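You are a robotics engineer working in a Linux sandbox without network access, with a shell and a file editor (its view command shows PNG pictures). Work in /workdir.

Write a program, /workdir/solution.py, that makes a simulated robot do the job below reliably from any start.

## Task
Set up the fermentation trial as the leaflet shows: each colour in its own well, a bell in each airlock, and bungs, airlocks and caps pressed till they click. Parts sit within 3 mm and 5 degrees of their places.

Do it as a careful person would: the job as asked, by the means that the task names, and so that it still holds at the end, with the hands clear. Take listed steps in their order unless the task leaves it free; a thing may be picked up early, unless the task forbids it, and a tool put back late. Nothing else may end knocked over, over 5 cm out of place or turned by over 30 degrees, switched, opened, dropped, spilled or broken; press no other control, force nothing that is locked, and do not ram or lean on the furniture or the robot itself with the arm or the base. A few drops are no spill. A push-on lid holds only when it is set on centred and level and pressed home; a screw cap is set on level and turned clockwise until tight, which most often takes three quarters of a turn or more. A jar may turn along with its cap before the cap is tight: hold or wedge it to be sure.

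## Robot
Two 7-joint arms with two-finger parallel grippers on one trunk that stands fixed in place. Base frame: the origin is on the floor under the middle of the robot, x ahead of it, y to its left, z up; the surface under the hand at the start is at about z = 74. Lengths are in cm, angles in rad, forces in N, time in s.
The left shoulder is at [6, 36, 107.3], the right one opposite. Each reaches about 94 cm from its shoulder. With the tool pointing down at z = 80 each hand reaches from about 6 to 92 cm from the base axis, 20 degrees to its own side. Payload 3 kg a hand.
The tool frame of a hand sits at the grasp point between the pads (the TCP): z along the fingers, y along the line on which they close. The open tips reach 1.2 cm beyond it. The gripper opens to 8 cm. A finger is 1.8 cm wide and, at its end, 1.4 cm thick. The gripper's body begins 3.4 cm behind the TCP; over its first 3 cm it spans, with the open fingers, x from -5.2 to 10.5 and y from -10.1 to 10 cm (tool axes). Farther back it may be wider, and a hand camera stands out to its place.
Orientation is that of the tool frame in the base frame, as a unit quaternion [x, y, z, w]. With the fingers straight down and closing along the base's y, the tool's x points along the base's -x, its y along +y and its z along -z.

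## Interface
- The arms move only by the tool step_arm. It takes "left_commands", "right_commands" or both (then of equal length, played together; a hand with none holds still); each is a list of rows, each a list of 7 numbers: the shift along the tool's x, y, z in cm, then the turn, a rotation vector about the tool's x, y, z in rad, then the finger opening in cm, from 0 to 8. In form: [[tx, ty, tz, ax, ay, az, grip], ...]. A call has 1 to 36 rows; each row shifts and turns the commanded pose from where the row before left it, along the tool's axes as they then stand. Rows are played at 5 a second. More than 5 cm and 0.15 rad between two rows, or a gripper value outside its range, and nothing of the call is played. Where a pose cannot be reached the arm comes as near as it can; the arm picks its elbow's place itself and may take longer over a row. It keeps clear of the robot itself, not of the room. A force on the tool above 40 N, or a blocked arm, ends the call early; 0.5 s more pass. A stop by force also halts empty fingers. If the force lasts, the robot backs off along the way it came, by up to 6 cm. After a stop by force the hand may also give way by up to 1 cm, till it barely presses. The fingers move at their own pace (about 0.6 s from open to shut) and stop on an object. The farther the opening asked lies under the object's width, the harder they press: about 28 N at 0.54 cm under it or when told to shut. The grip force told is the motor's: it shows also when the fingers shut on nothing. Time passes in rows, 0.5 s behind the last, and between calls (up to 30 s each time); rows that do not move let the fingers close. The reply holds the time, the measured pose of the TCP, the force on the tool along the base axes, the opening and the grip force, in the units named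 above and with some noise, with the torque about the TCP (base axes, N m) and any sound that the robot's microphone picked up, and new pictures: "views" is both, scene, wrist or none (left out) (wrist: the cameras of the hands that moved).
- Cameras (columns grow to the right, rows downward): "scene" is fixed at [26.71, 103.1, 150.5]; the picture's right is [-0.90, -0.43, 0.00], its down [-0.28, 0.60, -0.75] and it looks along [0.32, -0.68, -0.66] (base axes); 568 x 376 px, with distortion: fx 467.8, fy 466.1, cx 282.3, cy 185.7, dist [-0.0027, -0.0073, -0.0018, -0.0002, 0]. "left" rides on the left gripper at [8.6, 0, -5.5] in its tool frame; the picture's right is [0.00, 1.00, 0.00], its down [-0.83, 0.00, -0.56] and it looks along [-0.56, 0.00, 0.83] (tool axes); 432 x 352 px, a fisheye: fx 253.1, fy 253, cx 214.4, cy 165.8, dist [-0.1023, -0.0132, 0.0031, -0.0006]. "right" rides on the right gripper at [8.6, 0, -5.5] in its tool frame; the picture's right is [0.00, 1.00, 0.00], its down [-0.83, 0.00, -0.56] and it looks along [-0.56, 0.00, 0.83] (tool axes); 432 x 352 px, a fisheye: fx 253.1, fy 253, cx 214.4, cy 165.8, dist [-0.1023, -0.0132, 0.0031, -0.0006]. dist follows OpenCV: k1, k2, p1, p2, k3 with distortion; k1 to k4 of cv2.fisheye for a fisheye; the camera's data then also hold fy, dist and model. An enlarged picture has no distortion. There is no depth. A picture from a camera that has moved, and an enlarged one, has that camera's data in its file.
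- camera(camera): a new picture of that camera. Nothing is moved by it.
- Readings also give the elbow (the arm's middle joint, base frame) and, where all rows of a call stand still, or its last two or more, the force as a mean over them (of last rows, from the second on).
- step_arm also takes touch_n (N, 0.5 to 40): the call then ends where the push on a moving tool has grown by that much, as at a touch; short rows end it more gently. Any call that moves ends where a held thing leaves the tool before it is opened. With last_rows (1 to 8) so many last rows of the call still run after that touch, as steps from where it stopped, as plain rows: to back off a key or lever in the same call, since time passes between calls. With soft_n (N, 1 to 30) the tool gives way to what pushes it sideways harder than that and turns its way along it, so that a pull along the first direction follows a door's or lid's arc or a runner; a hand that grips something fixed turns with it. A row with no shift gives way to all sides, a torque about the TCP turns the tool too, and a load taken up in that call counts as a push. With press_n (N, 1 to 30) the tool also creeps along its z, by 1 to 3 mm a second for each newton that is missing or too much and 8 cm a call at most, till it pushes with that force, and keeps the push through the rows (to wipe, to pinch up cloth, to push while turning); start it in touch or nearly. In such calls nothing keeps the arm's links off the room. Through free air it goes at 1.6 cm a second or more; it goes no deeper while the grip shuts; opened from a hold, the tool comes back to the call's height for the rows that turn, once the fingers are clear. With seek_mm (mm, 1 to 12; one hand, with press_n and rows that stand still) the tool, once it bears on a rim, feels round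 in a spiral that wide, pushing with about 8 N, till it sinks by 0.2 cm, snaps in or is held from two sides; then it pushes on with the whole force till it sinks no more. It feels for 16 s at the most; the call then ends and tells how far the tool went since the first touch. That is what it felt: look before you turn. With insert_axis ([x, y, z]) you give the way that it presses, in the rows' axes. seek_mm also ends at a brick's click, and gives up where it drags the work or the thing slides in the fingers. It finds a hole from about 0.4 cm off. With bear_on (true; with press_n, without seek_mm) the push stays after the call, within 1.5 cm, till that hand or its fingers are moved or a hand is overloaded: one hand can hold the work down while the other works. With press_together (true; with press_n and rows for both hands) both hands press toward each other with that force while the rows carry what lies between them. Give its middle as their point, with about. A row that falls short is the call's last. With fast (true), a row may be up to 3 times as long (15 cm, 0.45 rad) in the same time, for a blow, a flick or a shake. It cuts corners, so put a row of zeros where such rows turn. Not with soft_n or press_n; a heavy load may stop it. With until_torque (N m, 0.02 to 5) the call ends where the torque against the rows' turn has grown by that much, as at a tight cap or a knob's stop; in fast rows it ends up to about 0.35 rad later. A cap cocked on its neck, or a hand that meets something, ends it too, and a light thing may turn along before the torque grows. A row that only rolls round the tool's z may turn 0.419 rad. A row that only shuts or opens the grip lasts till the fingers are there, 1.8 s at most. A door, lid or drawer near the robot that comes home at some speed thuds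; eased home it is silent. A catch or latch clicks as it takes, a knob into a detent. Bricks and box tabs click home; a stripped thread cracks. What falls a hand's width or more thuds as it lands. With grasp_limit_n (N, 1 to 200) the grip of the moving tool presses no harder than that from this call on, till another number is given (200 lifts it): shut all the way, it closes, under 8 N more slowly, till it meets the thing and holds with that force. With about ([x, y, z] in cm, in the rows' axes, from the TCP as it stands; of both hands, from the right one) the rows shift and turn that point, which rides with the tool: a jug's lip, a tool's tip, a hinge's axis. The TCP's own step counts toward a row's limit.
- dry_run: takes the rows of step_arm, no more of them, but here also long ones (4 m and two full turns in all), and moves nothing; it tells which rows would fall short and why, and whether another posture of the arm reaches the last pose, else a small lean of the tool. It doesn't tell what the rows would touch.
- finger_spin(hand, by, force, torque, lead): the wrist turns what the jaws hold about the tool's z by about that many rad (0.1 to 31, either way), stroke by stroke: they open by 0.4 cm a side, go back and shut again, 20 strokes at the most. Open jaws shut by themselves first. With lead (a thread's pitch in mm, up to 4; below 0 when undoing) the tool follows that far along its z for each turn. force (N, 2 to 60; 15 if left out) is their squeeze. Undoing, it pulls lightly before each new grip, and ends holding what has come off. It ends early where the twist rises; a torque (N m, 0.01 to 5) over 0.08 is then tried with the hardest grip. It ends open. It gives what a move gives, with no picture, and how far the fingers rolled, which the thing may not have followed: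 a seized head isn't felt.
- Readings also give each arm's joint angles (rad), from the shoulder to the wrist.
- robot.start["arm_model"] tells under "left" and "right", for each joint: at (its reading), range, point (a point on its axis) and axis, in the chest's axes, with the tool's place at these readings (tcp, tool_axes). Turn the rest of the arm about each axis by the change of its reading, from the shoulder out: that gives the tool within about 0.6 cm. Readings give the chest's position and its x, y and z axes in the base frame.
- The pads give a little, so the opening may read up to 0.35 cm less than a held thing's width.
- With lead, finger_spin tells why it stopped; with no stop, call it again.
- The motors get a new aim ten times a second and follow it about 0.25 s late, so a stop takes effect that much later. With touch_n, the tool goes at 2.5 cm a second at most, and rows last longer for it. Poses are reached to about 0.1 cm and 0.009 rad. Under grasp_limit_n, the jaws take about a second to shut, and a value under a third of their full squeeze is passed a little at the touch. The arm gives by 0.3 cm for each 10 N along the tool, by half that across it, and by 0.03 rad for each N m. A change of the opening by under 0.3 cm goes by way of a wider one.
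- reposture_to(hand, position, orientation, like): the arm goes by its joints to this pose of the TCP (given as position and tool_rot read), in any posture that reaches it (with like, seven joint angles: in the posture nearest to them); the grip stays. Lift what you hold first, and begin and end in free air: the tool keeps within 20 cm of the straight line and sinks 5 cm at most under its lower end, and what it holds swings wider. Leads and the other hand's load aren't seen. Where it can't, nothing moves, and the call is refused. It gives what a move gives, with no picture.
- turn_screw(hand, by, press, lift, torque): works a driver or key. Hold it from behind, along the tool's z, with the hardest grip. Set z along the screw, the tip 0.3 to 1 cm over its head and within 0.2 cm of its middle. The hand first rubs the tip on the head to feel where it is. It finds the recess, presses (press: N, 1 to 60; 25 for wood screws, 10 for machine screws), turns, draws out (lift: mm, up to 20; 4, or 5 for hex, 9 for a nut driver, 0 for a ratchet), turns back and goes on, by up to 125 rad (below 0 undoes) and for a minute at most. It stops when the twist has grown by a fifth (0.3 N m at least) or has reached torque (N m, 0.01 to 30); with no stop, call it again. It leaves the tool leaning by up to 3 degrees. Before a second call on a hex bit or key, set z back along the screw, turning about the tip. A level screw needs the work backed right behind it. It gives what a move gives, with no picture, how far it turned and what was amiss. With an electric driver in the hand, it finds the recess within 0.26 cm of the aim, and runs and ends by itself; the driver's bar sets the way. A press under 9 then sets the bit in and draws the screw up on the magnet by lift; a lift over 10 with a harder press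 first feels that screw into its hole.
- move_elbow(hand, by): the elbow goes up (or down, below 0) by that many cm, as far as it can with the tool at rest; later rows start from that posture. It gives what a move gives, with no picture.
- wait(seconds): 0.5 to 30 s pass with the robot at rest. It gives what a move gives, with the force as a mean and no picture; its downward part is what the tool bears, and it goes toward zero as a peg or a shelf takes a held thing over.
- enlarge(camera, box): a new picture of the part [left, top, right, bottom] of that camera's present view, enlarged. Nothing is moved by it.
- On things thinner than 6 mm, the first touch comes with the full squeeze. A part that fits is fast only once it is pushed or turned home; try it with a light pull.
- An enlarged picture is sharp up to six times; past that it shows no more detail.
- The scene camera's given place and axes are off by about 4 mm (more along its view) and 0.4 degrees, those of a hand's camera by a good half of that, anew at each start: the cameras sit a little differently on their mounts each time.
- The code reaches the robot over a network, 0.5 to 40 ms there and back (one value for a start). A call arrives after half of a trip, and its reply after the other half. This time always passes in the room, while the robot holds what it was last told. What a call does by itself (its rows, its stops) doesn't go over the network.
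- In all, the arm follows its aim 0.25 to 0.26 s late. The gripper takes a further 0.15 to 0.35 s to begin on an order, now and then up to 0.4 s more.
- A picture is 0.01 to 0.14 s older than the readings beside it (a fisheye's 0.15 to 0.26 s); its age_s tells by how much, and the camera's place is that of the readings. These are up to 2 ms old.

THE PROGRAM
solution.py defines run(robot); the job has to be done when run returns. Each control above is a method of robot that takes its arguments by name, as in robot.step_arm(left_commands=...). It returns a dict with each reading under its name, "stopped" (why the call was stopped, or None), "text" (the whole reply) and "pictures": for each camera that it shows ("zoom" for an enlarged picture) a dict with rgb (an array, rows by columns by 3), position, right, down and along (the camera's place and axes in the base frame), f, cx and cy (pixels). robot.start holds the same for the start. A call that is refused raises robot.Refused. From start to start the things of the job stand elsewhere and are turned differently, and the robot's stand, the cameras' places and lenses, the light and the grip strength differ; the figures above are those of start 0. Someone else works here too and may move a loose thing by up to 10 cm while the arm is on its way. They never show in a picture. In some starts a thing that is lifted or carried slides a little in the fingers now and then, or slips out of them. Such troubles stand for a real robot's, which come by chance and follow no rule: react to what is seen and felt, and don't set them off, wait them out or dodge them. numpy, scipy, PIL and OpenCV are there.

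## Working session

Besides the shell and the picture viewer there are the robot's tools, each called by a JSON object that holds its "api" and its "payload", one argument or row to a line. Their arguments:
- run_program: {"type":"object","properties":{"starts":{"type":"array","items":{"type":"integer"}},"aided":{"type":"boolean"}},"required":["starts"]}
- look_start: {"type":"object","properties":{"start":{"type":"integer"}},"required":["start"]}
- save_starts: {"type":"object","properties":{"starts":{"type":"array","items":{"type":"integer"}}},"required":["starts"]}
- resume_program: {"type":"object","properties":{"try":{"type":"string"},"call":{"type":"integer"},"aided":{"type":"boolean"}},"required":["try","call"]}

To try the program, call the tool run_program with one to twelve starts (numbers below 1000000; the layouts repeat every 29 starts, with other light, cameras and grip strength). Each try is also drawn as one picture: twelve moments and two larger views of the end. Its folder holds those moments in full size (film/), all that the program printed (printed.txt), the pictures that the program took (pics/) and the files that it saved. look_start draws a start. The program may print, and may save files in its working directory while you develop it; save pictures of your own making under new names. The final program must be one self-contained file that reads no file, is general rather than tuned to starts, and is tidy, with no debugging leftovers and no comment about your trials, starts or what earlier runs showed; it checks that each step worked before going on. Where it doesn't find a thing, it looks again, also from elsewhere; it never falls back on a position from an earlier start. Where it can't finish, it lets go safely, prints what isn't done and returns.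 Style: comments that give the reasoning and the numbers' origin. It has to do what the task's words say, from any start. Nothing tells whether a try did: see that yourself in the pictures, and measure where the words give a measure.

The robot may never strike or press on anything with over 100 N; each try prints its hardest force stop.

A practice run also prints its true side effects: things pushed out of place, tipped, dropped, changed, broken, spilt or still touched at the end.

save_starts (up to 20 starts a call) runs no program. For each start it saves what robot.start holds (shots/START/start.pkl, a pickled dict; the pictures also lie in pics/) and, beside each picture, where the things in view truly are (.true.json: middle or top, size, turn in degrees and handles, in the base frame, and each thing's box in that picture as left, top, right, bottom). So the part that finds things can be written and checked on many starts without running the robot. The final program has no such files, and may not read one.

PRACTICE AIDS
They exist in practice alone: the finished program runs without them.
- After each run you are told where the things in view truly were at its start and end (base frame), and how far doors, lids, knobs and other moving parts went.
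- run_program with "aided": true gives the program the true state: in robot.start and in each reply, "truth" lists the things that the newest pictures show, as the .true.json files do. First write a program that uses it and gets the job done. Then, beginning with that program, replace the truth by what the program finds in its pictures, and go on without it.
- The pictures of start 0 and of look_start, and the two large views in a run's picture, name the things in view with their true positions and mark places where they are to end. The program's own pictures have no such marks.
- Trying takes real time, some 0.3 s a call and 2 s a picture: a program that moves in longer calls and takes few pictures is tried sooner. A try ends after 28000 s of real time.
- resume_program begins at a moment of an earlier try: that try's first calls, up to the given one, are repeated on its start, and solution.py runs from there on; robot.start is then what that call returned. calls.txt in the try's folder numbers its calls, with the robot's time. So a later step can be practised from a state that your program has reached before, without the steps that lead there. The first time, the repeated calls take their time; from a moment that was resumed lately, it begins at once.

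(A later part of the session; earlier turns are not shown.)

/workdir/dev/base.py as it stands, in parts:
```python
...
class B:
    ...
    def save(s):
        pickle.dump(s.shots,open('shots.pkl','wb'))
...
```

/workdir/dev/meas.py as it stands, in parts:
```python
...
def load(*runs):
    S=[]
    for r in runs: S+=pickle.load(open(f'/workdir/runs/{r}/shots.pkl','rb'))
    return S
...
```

View /workdir/pics/sv2.png

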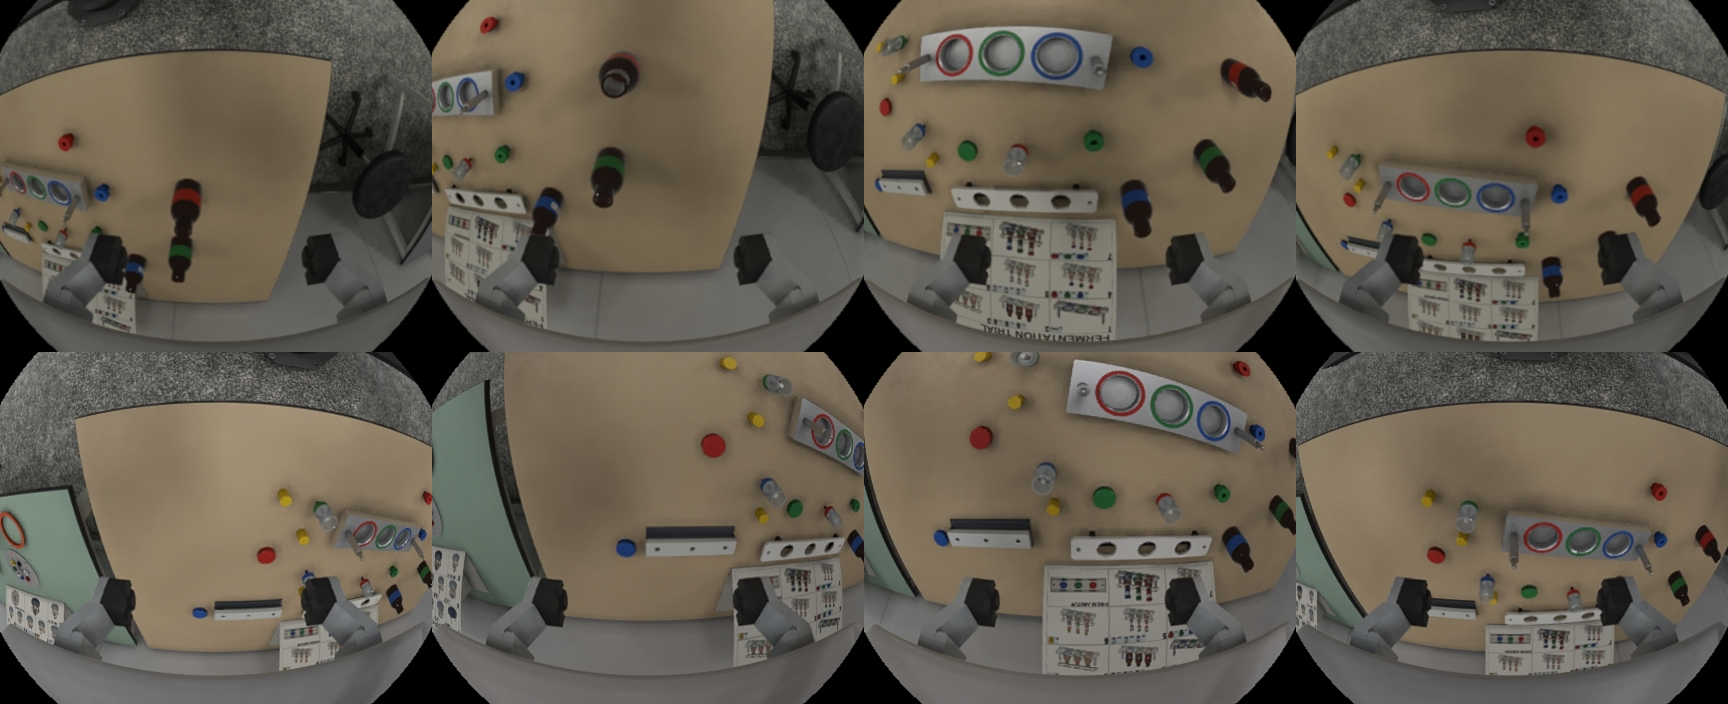

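View /workdir/pics/sv9.png

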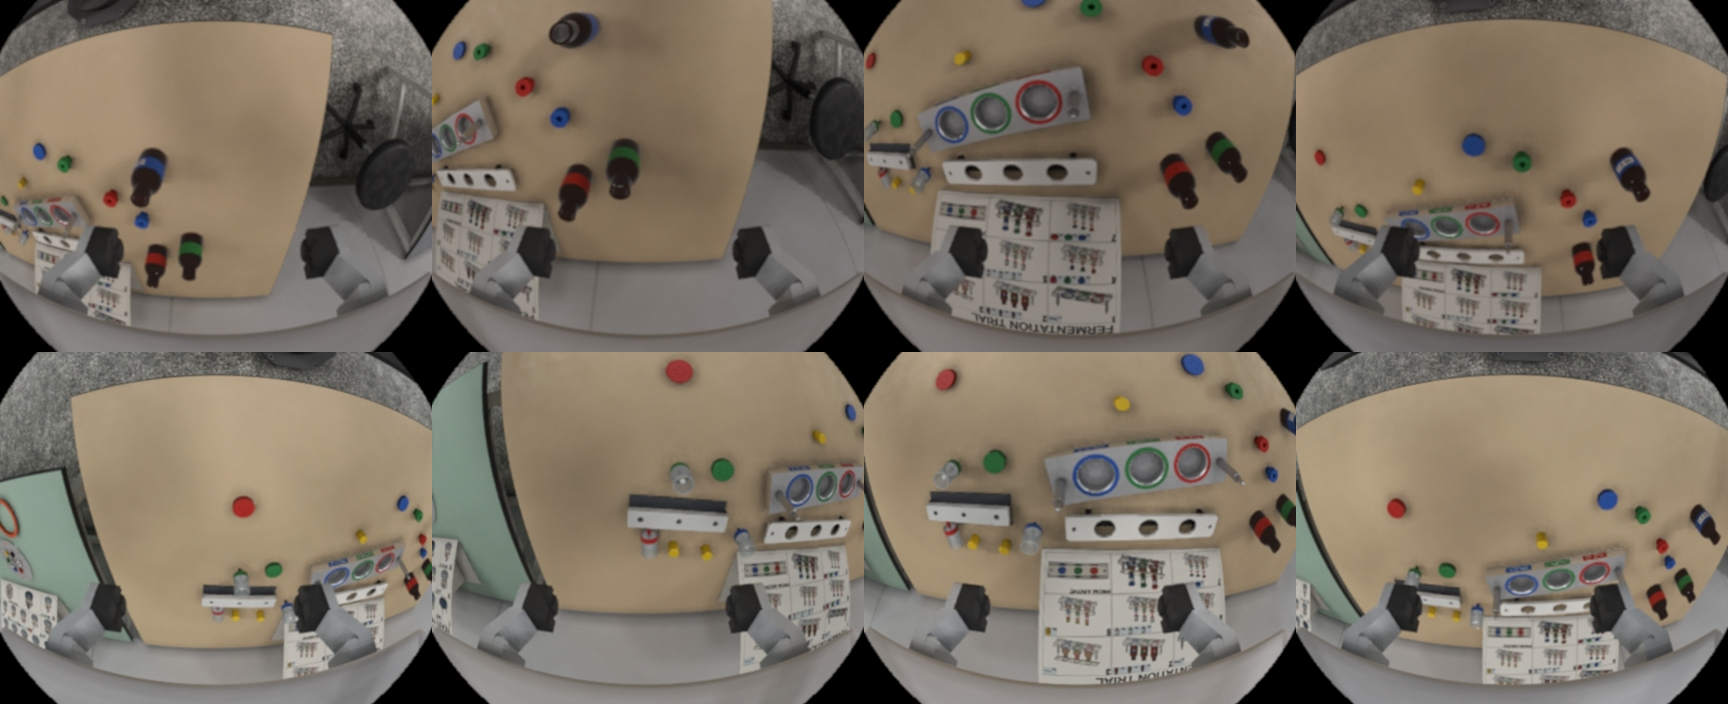

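```bash
cd /workdir; cat > dev/truth.py <<'E'
import json,glob,numpy as np
def truth(st):
    T=[]
    for f in sorted(glob.glob(f'/workdir/shots/{st}/pics/000_*.true.json')):
        d=json.load(open(f)); d=d if isinstance(d,list) else d.get('things',d.get('truth'))
        for t in d:
            if not any(u['name']==t['name'] and np.allclose(u['centre'],t['centre'],atol=.2) for u in T): T.append(t)
    return T
if __name__=='__main__':
    for st in range(20):
        T=truth(st); s=[]
        for t in T:
            c=t['centre']; d=min(np.hypot(c[0]-6,c[1]-36),np.hypot(c[0]-6,c[1]+36)); 
            if t['name'] in('bottle block','neck plate'): s.append(f"{t['name'][:5]}({c[0]:.0f},{c[1]:.0f},{t['yaw']:.0f})")
            elif d>74 or t['tilt']>3: s.append(f"{t['name'].replace('label ','').replace('airlock bell','bell').replace('dust ','')}({c[0]:.0f},{c[1]:.0f}|{d:.0f}{' T%d'%t['tilt'] if t['tilt']>3 else ''})")
        print(st,len(T),' '.join(s))
E
python dev/truth.py
```

```text
0 16 bottl(66,20,-90) neck (79,18,-85) blue bottle(78,63|77)
1 16 bottl(53,7,17) neck (79,2,-88) bell(88,-24|83)
2 16 bottl(60,6,82) neck (89,6,-90) bell(80,-13|77) blue bottle(88,29|82) red airlock(78,8|77) green cap(78,-3|79)
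3 16 bottl(49,12,180) neck (74,8,-87) bell(82,-9|81) green airlock(84,-27|78)
4 16 bottl(53,-4,-7) neck (78,-1,-86) green bottle(78,20|74) green airlock(91,-25|85) blue airlock(85,-32|79)
5 16 bottl(68,21,-93) neck (78,19,-87) bell(86,-7|85) green bottle(77,60|75) bell(80,-29|75)
6 16 bottl(67,6,-94) neck (78,6,-89) red airlock(87,-28|81) blue airlock(94,-31|89)
7 16 bottl(56,11,-15) neck (78,4,-91) red airlock(95,-33|89) green airlock(90,-27|85)
8 16 bottl(57,-0,44) neck (77,-3,-90) blue bottle(86,38|80) green airlock(94,-32|88)
9 16 bottl(71,4,-80) neck (83,6,-90) red bottle(83,37|77) bell(87,-30|82) bell(89,-23|84) red airlock(85,-35|79 T90) blue airlock(84,-16|80)
10 16 bottl(66,14,-92) neck (78,9,-94) green airlock(94,-17|90) blue bung(81,33|75) blue airlock(95,-30|89)
11 16 bottl(67,19,-90) neck (78,20,-89) blue airlock(90,-18|86)
12 16 bottl(61,14,-90) neck (78,15,-90) bell(84,-23|80) red airlock(87,-9|86)
13 16 bottl(50,3,-8) neck (78,0,-90) green bottle(90,38|84) blue bottle(80,42|74)
14 16 bottl(66,11,-98) neck (78,11,-88) green airlock(94,-19|90)
15 16 bottl(56,9,-1) neck (81,9,-86) red airlock(88,-16|84) green airlock(90,-24|85)
16 16 bottl(71,11,-94) neck (82,6,-87) blue bung(85,38|79)
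17 16 bottl(78,6,-90) neck (89,12,-89) green bottle(82,46|77) bell(86,-35|80) bell(81,-36|75) blue bung(82,27|77)
18 16 bottl(64,9,-90) neck (77,10,-84) bell(91,-34|85) green cap(90,-12|88)
19 16 bottl(73,7,-86) neck (85,12,-90) blue bottle(81,46|76) red bung(81,32|75)
```

```bash
cd /workdir; cat > dev/show.py <<'E'
import sys,pickle,numpy as np,cv2
from PIL import Image
def sheet(ims,n,out,size=None):
    if size: ims=[cv2.resize(i,(size,int(size*i.shape[0]/i.shape[1])),interpolation=cv2.INTER_AREA) for i in ims]
    h=max(i.shape[0] for i in ims);w=max(i.shape[1] for i in ims)
    S=np.zeros((h*((len(ims)+n-1)//n),w*n,3),np.uint8)
    for k,i in enumerate(ims): S[h*(k//n):h*(k//n)+i.shape[0],w*(k%n):w*(k%n)+i.shape[1]]=i
    Image.fromarray(S).save(out)
if __name__=='__main__':
    S=pickle.load(open(f'runs/{sys.argv[1]}/shots.pkl','rb'));print(len(S))
    idx=eval(sys.argv[2]) if len(sys.argv)>2 else range(len(S))
    sheet([S[i]['pic']['rgb'] for i in idx if i<len(S)],5,'pics/s.png',340)
E
python dev/show.py 008_start0 "[0,1,3,4,6,7,9,10,12,13,15,18,19,21,22]"; cp pics/s.png pics/s1.png; python dev/show.py 010_start0
```

```text
26
4
```

View /workdir/pics/s1.png

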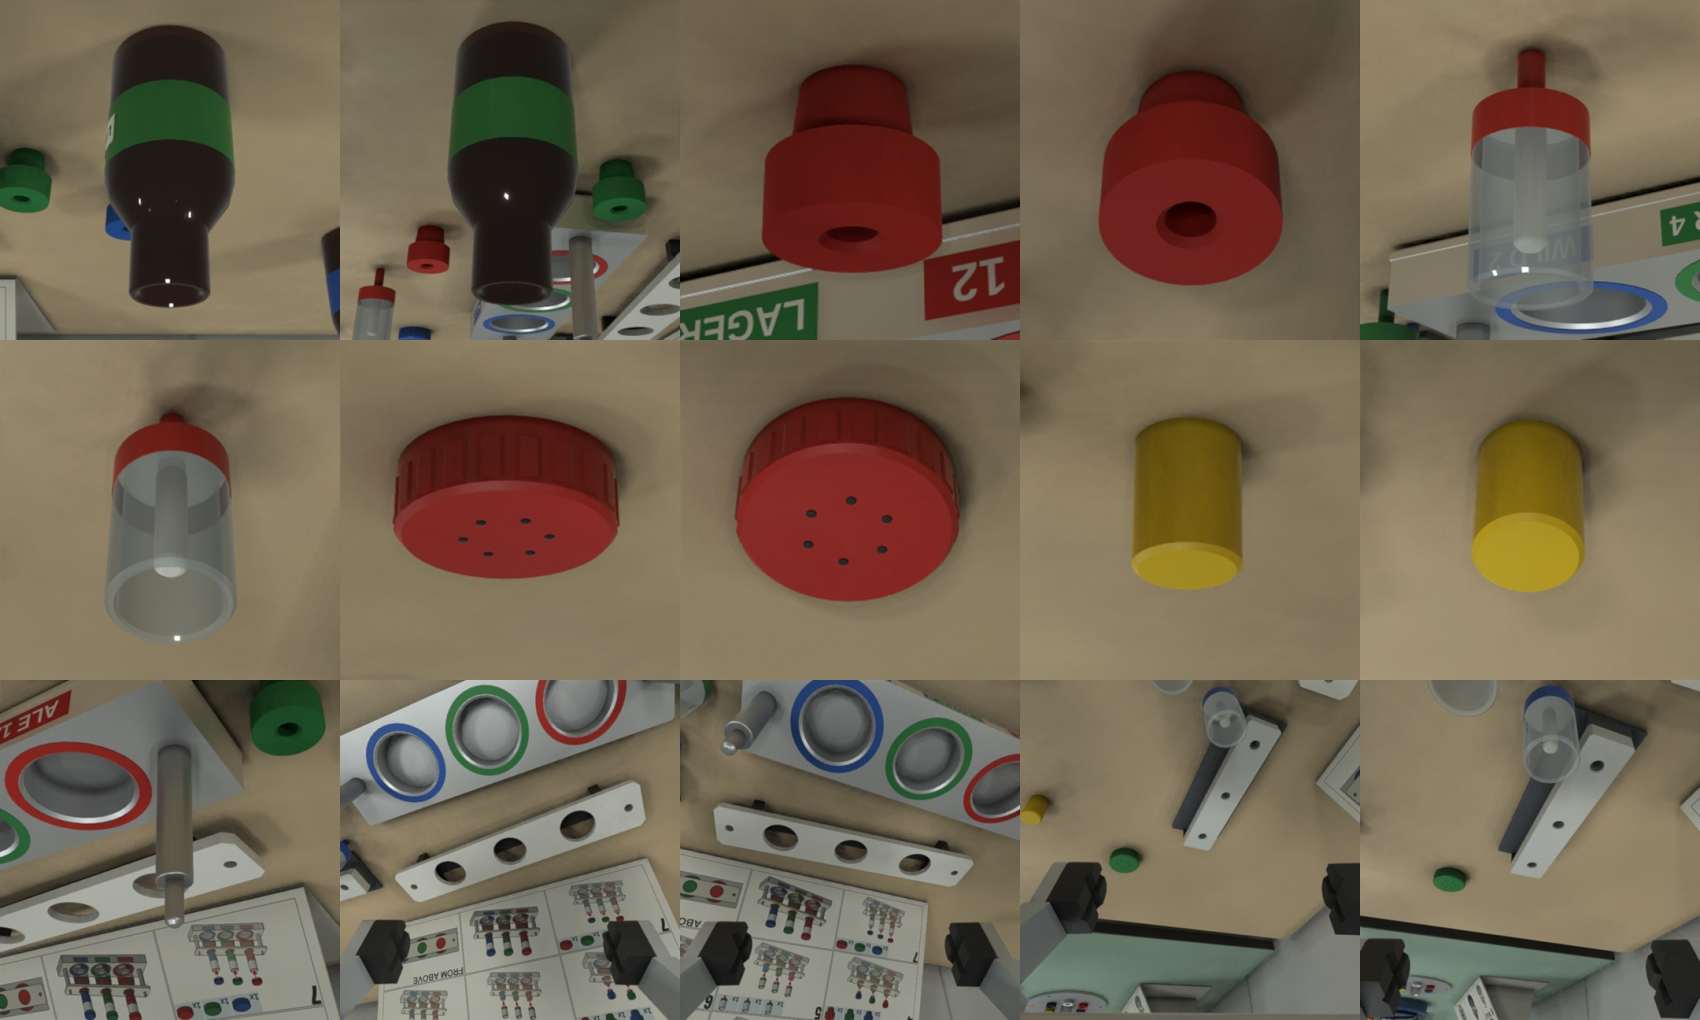

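View /workdir/pics/s.png

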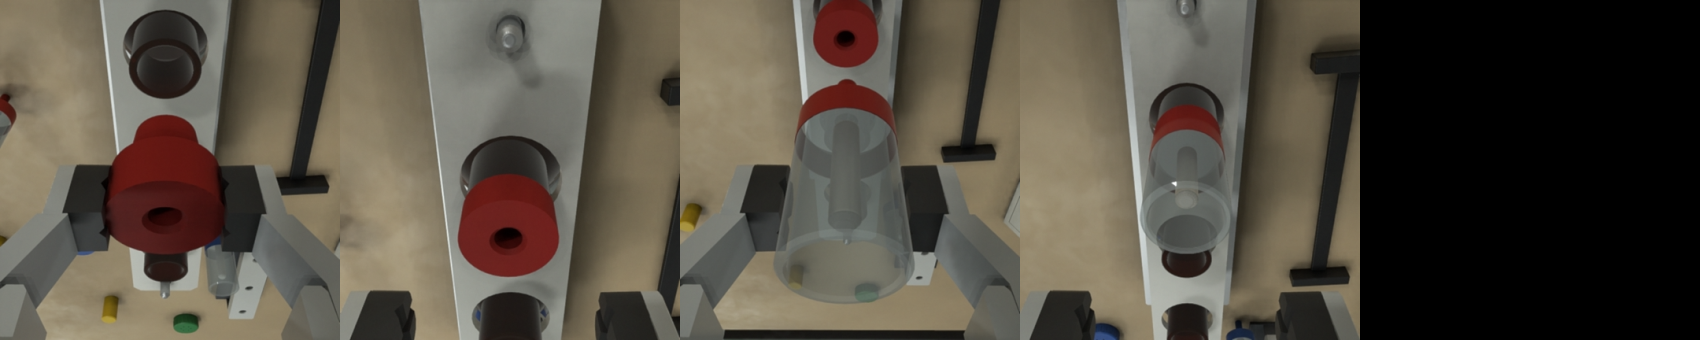

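```bash
cd /workdir; mkdir -p dev/src; cat > dev/src/00_model.py <<'E'
"""Sets up the fermentation trial: bottles, neck plate, bungs, airlocks, bells and caps.

The hand cameras survey the table and are calibrated on the block's rings.  Each part is
then measured at close range, picked up, measured again in the fingers together with its
seat, lowered by touch and checked.  Lengths are in cm, forces in N, angles in rad unless
named as degrees; a pose is a 4 x 4 matrix.
"""
import itertools
from collections import namedtuple

import cv2
import numpy as np
from scipy import ndimage
from scipy.spatial.transform import Rotation


# ---------------------------------------------------------------- poses

def shift(x=0.0, y=0.0, z=0.0):
    pose = np.eye(4)
    pose[:3, 3] = x, y, z
    return pose


def motion(position, rotation_vector):
    pose = shift(*position)
    pose[:3, :3] = Rotation.from_rotvec(rotation_vector).as_matrix()
    return pose


def turn(axis, degrees):
    return motion((0, 0, 0), np.radians(degrees) * np.eye(3)["xyz".index(axis)])


def carry(pose, points):
    """Points given in the frame of a pose (or of a stack of poses), in the outer frame."""
    return points @ np.swapaxes(pose[..., :3, :3], -1, -2) + pose[..., None, :3, 3]


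def local(pose, points):
    return (points - pose[:3, 3]) @ pose[:3, :3]


def rotation_vector(pose):
    return Rotation.from_matrix(pose[..., :3, :3]).as_rotvec()


def norm(vectors):
    return np.linalg.norm(vectors, axis=-1)


def unit(vectors):
    return vectors / np.maximum(norm(vectors), 1e-9)[..., None]


def dot(a, b):
    return (a * b).sum(-1)


def circle(count):
    angle = np.arange(count) * 2 * np.pi / count
    return np.stack([np.cos(angle), np.sin(angle), np.zeros(count)], 1)


UP = np.array([0.0, 0.0, 1.0])
FINGERS_DOWN = turn("y", 180)


# ---------------------------------------------------------------- the things
# Sizes of the kit are measured in calibrated close-ups.  A thing's frame lies in the
# middle of its underside, z up, x along its length.

TABLE_Z = 74.0  # given with the task

# What a pixel can show.  TINT stands for a part's own colour, CLEAR for see-through plastic.
WOOD, RED, GREEN, BLUE, YELLOW, PALE, DARK, HIDDEN, TINT, CLEAR = range(10)
COLOUR_NAMES = {RED: "red", GREEN: "green", BLUE: "blue", YELLOW: "yellow"}

# Round parts: (radius, height, material of the face that begins there), bottom to top.
PROFILES = {
    "bottle": [(0, 0, DARK), (2.63, 0, DARK), (2.8, 0.3, DARK), (2.81, 3.38, TINT),
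               (2.81, 6.42, DARK), (2.8, 6.6, DARK), (2.55, 7.7, DARK), (1.565, 9.1, DARK),
               (1.565, 11.75, DARK), (0, 11.75, DARK)],
    "bung": [(0, 0, TINT), (1.04, 0, TINT), (1.24, 1.6, TINT), (1.647, 1.6, TINT),
             (1.647, 3.1, TINT), (0, 3.1, TINT)],
    "airlock": [(0, 0, TINT), (0.43, 0, TINT), (0.43, 2.17, TINT), (1.65, 2.17, TINT),
                (1.65, 3.38, CLEAR), (1.65, 7.35, CLEAR), (1.36, 7.35, CLEAR), (0, 7.35, CLEAR)],
    "bell": [(0, 0, TINT), (1.12, 0, TINT), (1.12, 2.77, TINT), (1.0, 2.89, TINT), (0, 2.89, TINT)],
    "cap": [(0, 0, TINT), (2.04, 0, TINT), (2.04, 1.27, TINT), (1.92, 1.4, TINT), (0, 1.4, TINT)],
}
PROFILES = {kind: np.array(profile) for kind, profile in PROFILES.items()}

WELLS = (-8.5, 0.0, 8.5)       # along the block; the plate's neck holes match them
PINS = (-14.2, 14.2)
BLOCK_TOP = 3.0
RING = (3.135, 3.785)          # inner and outer radius of the colour ring round a well
PLATE = (15.7, 2.75, 0.8)      # half length, half width, thickness
NECK_HOLE, PIN_HOLE = 2.01, 0.43
STAND_TOP = 1.6

# A box whose upright edges are rounded; with full rounding it is a cylinder.
Solid = namedtuple("Solid", "pose half rounding")


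def box(x, y, z):
    spans = np.array([x, y, z], float)
    return Solid(shift(*spans.mean(1)), np.ptp(spans, axis=1) / 2, 0.0)


def cylinder(radius, bottom, top, x=0.0):
    return box((x - radius, x + radius), (-radius, radius), (bottom, top))._replace(rounding=radius)


def placed(pose, solids):
    return [solid._replace(pose=pose @ solid.pose) for solid in solids]


def distance(solid, points):
    """How far points lie outside a solid (0 inside it)."""
    over = np.abs(local(solid.pose, points)) - solid.half
    side = np.hypot(np.maximum(over[..., 0] + solid.rounding, 0),
                    np.maximum(over[..., 1] + solid.rounding, 0)) - solid.rounding
    return np.hypot(np.maximum(side, 0), np.maximum(over[..., 2], 0))


SOLIDS = {
    "bottle": [cylinder(2.8, 0, 7.6), cylinder(2.2, 7.6, 8.7), cylinder(1.6, 8.7, 11.75)],
    "bung": [cylinder(1.2, 0, 1.6), cylinder(1.65, 1.6, 3.1)],
    "airlock": [cylinder(0.43, 0, 2.2), cylinder(1.65, 2.2, 7.35)],
    "bell": [cylinder(1.12, 0, 2.9)],
    "cap": [cylinder(2.06, 0, 1.4)],
    "plate": [box((-15.7, 15.7), (-2.75, 2.75), (0, 0.8))],
    "stand": [box((-11.8, 11.8), (-3.8, 3.8), (0, STAND_TOP))],
    "block": [box((-16, 16), (-4.4, 4.4), (0, BLOCK_TOP))] + [cylinder(0.8, 3, 11.8, x) for x in PINS],
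    "rack": [box((-9.5, 9.5), (-3.3, 3.3), (0, 0.8)), box((-9.5, 9.5), (-2.1, 2.1), (0, 3.3))],
    # The leaflet's frame lies on its lower edge, y to the back.  The sheet leans back by
    # 30 degrees; its prop and the wall are behind it.
    "leaflet": placed(turn("x", 60), [box((-21.3, 21.3), (0, 30.5), (-25, 0))])
    + [box((-90, 90), (20, 40), (0, 80))],
}


class Thing:
    def __init__(self, kind, colour=None, pose=None):
        self.kind, self.colour, self.pose = kind, colour, pose
        self.seated = False

    def __str__(self):
        return f"{COLOUR_NAMES[self.colour]} {self.kind}" if self.colour else self.kind

    def at(self, pose):
        return Thing(self.kind, self.colour, pose)

    def solids(self):
        return placed(self.pose, SOLIDS[self.kind])

    def height(self):
        return max(solid.pose[2, 3] + solid.half[2] for solid in SOLIDS[self.kind])

    def middle(self):
        return (self.pose @ shift(z=self.height() / 2))[:3, 3]


def resting(kind, attitude, heading=0.0):
    """Pose of a round part that rests on the table with its middle over the origin."""
    radius, height, _ = PROFILES[kind].max(0)
    tip, middle = {"upright": (0, height / 2), "lying": (90, radius), "inverted": (180, height / 2)}[attitude]
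    return shift(z=TABLE_Z + middle) @ turn("z", heading) @ turn("y", tip) @ shift(z=-height / 2)


# ---------------------------------------------------------------- the hand (tool frame)
# From the task's figures, narrowed where the scene camera shows the hand to be slimmer.

TIP, FINGER_HALF_WIDTH = 1.2, 0.9
HAND_BODY = [box((-3.2, 3.2), (-10.3, 10.3), (-15.5, -3.4)),
             box((-5.4, -3.0), (-3.0, 3.0), (-15.5, -5.0)),     # cable
             box((3.0, 11.7), (-1.8, 1.8), (-12.0, -4.3))]      # camera
CAMERA_PLACE = np.array([8.6, 0.0, -5.5])
CAMERA_SIGHT = np.array([-0.56, 0.0, 0.83])


def finger_solids(opening):
    pad = opening / 2
    return [box((-wide, wide), (side * pad, side * (pad + thick)), span)
            for side in (-1, 1)
            for wide, thick, span in ((FINGER_HALF_WIDTH, 1.4, (-1.0, TIP)), (1.05, 2.65, (-3.7, -1.0)))]
E
cat > dev/src/10_vision.py <<'E'


# ---------------------------------------------------------------- pictures

# Typical looks of the materials; a camera's cast is taken out by the table's colour.
PALETTE = np.array([(150, 128, 95), (130, 35, 30), (35, 95, 40), (28, 60, 130), (160, 125, 20),
                    (140, 140, 136)], np.float32)


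def chroma(rgb):
    return rgb / np.maximum(rgb.sum(-1, keepdims=True), 1.0)


def classify(rgb):
    """Material by hue alone, as shadows change the brightness; only dark goes by brightness."""
    labels = ((chroma(rgb)[..., None, :] - chroma(PALETTE)) ** 2).sum(-1).argmin(-1)
    brightest = rgb.max(-1)
    colourless = (labels == WOOD) | (labels == PALE)
    labels[(colourless & (brightest < 58)) | (brightest < 28)] = DARK
    return labels


class Camera:
    """What is learnt about a hand camera: its error on the mount and its colour gain."""

    def __init__(self):
        self.correction = np.eye(4)
        self.gain = np.ones(3, np.float32)

    def balance(self, views):
        """Scale the colours so that the table, which fills most of a survey, looks typical."""
        pixels = np.concatenate([view.raw[40:220:4, 80:350:4].reshape(-1, 3) for view in views])
        for _ in range(2):
            wood = pixels[classify(pixels * self.gain) == WOOD]
            self.gain = PALETTE[WOOD] / np.median(wood, 0)


class View:
    """A picture from a hand camera, with the hand's pose and opening at that moment."""

    def __init__(self, picture, camera, tool, opening):
        self.camera, self.picture, self.tool = camera, picture, tool
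        self.raw = ndimage.gaussian_filter(picture["rgb"].astype(np.float32), (0.7, 0.7, 0))
        self.size = np.array(self.raw.shape[1::-1])
        self.focal = np.array([picture["f"], picture.get("fy", picture["f"])])
        self.centre = np.array([picture["cx"], picture["cy"]])
        self.fisheye = picture.get("model") == "fisheye"
        axes = np.array([picture["right"], picture["down"], picture["along"]]).T
        self.mount = motion(picture["position"], Rotation.from_matrix(axes).as_rotvec())
        self.hand = placed(tool, finger_solids(opening) + HAND_BODY[:1])
        self._labels = None

    @property
    def pose(self):
        return self.mount @ self.camera.correction

    @property
    def eye(self):
        return self.pose[:3, 3]

    def _bend(self, angle):
        """Distance from the picture's centre, in focal lengths, of a ray at this angle."""
        if not self.fisheye:
            return np.tan(np.minimum(angle, 1.5))
        angle = np.minimum(angle, 1.3)      # the lens's polynomial folds back beyond this
        return angle * (1 + sum(k * angle ** (2 * i + 2) for i, k in enumerate(self.picture["dist"])))

    def project(self, points):
        seen = local(self.pose, points)
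        angle = np.arctan2(norm(seen[..., :2]), seen[..., 2])
        return unit(seen[..., :2]) * self._bend(angle)[..., None] * self.focal + self.centre

    def rays(self, pixels):
        flat = (pixels - self.centre) / self.focal
        angles = np.linspace(0, 1.3, 400)
        angle = np.interp(norm(flat), self._bend(angles), angles)[..., None]
        return np.concatenate([unit(flat) * np.sin(angle), np.cos(angle)], -1) @ self.pose[:3, :3].T

    def ground(self, pixel, z):
        ray = self.rays(pixel)
        return self.eye + ray * (z - self.eye[2]) / min(ray[2], -1e-3)

    def contains(self, pixels, border=0):
        inside = ((pixels >= border) & (pixels <= self.size - 1 - border)).all(-1)
        # A fisheye's picture ends in a black ring 0.9 focal lengths from its centre.
        return inside & (norm((pixels - self.centre) / self.focal) < (0.89 if self.fisheye else 9))

    def colours(self, pixels):
        where = pixels.astype(np.float32)
        return cv2.remap(self.raw, where[..., 0], where[..., 1], cv2.INTER_LINEAR,
                         borderMode=cv2.BORDER_REPLICATE) * self.camera.gain

    @property
    def labels(self):
        """The material in each pixel, or HIDDEN where the hand is in the way."""
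        if self._labels is None:
            pixels = np.stack(np.meshgrid(*(np.arange(2, n, 4.0) for n in self.size)), -1)
            steps = self.eye + self.rays(pixels)[..., None, :] * np.arange(5, 16, 0.7)[:, None]
            hidden = ~self.contains(pixels)
            for solid in self.hand:
                hidden |= distance(solid, steps).min(-1) < 0.4
            hidden = cv2.resize(hidden.astype(np.uint8), tuple(self.size), interpolation=cv2.INTER_NEAREST)
            self._labels = np.where(hidden, HIDDEN, classify(self.raw * self.camera.gain)).astype(np.uint8)
        return self._labels

    def labels_at(self, points):
        pixels = self.project(points)
        column, row = np.clip(np.rint(pixels).astype(int), 0, self.size - 1).transpose(-1, *range(pixels.ndim - 1))
        return np.where(self.contains(pixels), self.labels[row, column], HIDDEN)
E
cat > dev/lib.py <<'E'
import glob,pickle,sys,time,numpy as np
from PIL import Image
sys.path.insert(0,'/workdir/dev')
for f in sorted(glob.glob('/workdir/dev/src/*.py')): exec(compile(open(f).read(),f,'exec'))
from show import sheet
def tool_of(read,h): return motion(read[h+'_position'],Rotation.from_quat(read[h+'_tool_rot']).as_rotvec())
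def load_views(run,cams=None,balance=True):
    S=pickle.load(open(f'/workdir/runs/{run}/shots.pkl','rb')); cams=cams or {'left':Camera(),'right':Camera()}
    V=[]
    for s in S:
        if s['cam']=='scene': V.append(None); continue
        v=View(s['pic'],cams[s['cam']],tool_of(s['read'],s['cam']),s['read'][s['cam']+'_opening']); v.shot=s; V.append(v)
    if balance:
        for c in cams.values():
            vs=[v for v in V if v and v.camera is c and v.fisheye]
            if vs: c.balance(vs)
    return V
LC=np.array([(150,128,95),(255,0,0),(0,200,0),(0,0,255),(255,255,0),(230,230,230),(0,0,0),(90,0,90)],np.uint8)
E
cat > dev/t1.py <<'E'
from lib import *
ims=[]
for st in (2,5,9,10,12,13,14,17):
    V=load_views(f'011_start{st}'); t=time.time()
    ims+=[LC[V[i].labels] for i in (2,6)]; print(st,V[0].camera.gain.round(2),V[4].camera.gain.round(2),round(time.time()-t,2))
sheet(ims,4,'/workdir/pics/s.png')
E
cd dev; python t1.py
```

```text
2 [1.32 1.28 1.23] [1.21 1.18 1.09] 0.22
5 [1.43 1.39 1.29] [1.45 1.41 1.3 ] 0.19
9 [1.12 1.11 1.03] [0.97 0.94 0.86] 0.19
10 [1.12 1.1  1.05] [1.08 1.08 1.08] 0.19
12 [1.3  1.31 1.24] [1.26 1.22 1.1 ] 0.22
13 [1.24 1.19 1.11] [1.13 1.06 0.98] 0.22
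14 [1.38 1.38 1.31] [1.15 1.12 1.07] 0.21
17 [1.34 1.26 1.15] [1.3  1.18 1.05] 0.2
```

View /workdir/pics/s.png

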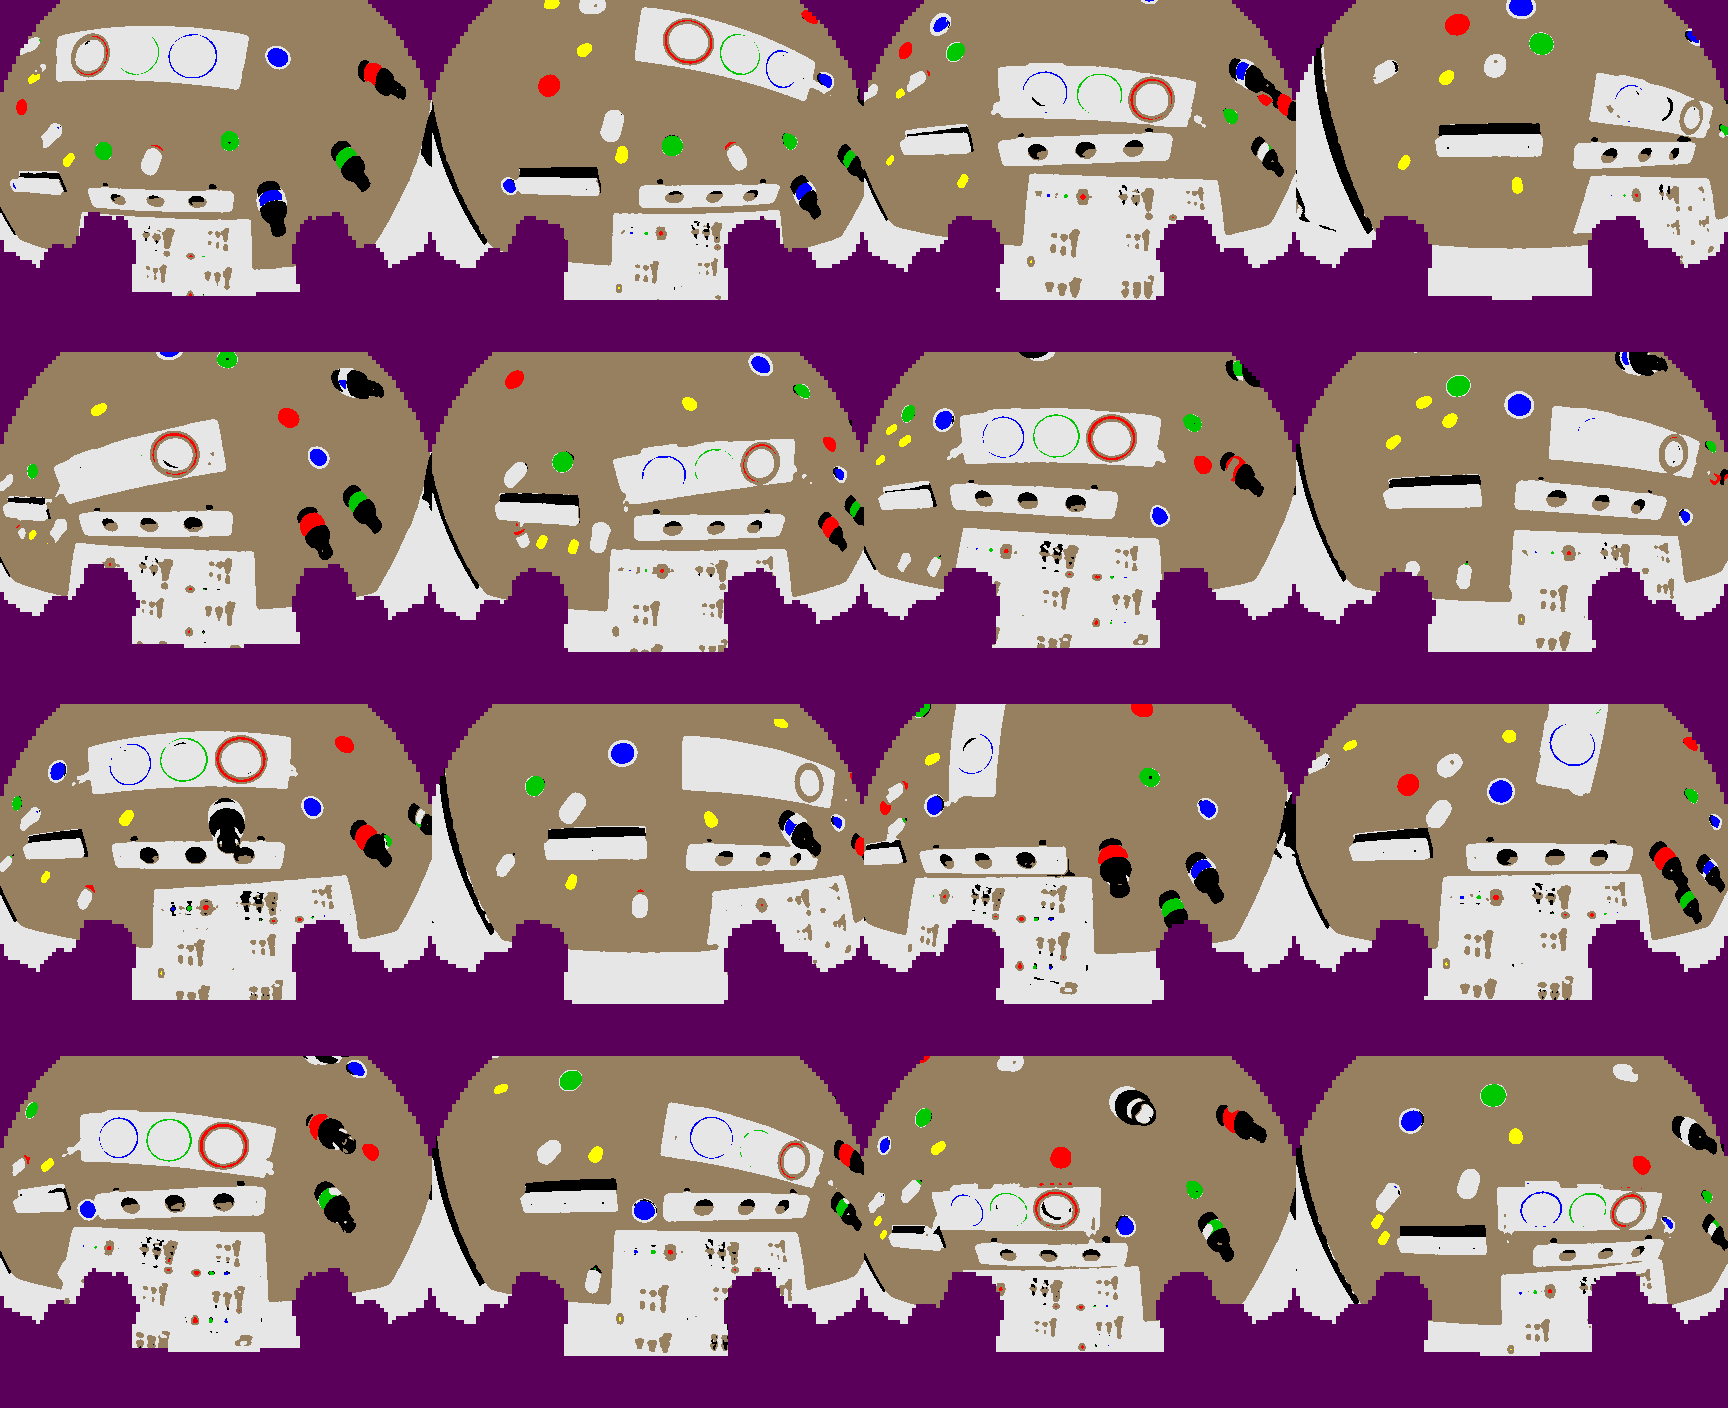

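```bash
cd /workdir/dev; python - <<'E'
s=open('src/10_vision.py').read()
a=s.index('# Typical looks'); b=s.index('class Camera')
s=s[:a]+'''WOOD_COLOUR = np.array([150, 128, 95], np.float32)   # pictures are scaled to show the table so


def classify(rgb):
    """Material of pixels.  Each limit lies where the material and the table mix half and half."""
    red, green, blue = np.moveaxis(rgb / np.maximum(rgb.sum(-1, keepdims=True), 1.0), -1, 0)
    brightest = rgb.max(-1)
    dim = np.where(brightest < 58, 2.0, 1.0)    # the brown bottles have a faint red hue of their own
    tests = {RED: red - green - 0.67 * (green - blue) > 0.13 * dim,
             GREEN: green - np.maximum(red, blue) > 0.05 * dim,
             BLUE: blue - np.maximum(red, green) > 0.05 * dim,
             YELLOW: (green - blue > 0.2) & (dim < 2),
             DARK: dim > 1,
             WOOD: red - blue > 0.085}
    return np.select([brightest < 24, *tests.values()], [DARK, *tests], PALE)


'''+s[b:]
s=s.replace('PALETTE[WOOD]','WOOD_COLOUR').replace('(0.7, 0.7, 0)','(0.6, 0.6, 0)')
open('src/10_vision.py','w').write(s)
E
cat > t1.py <<'E'
from lib import *
ims=[]
for st in (5,9,12,17):
    V=load_views(f'011_start{st}'); t=time.time()
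    ims+=[LC[V[i].labels] for i in (3,5,6)]
sheet(ims,4,'/workdir/pics/s.png')
E
python t1.py
```

```text
(no output)
```

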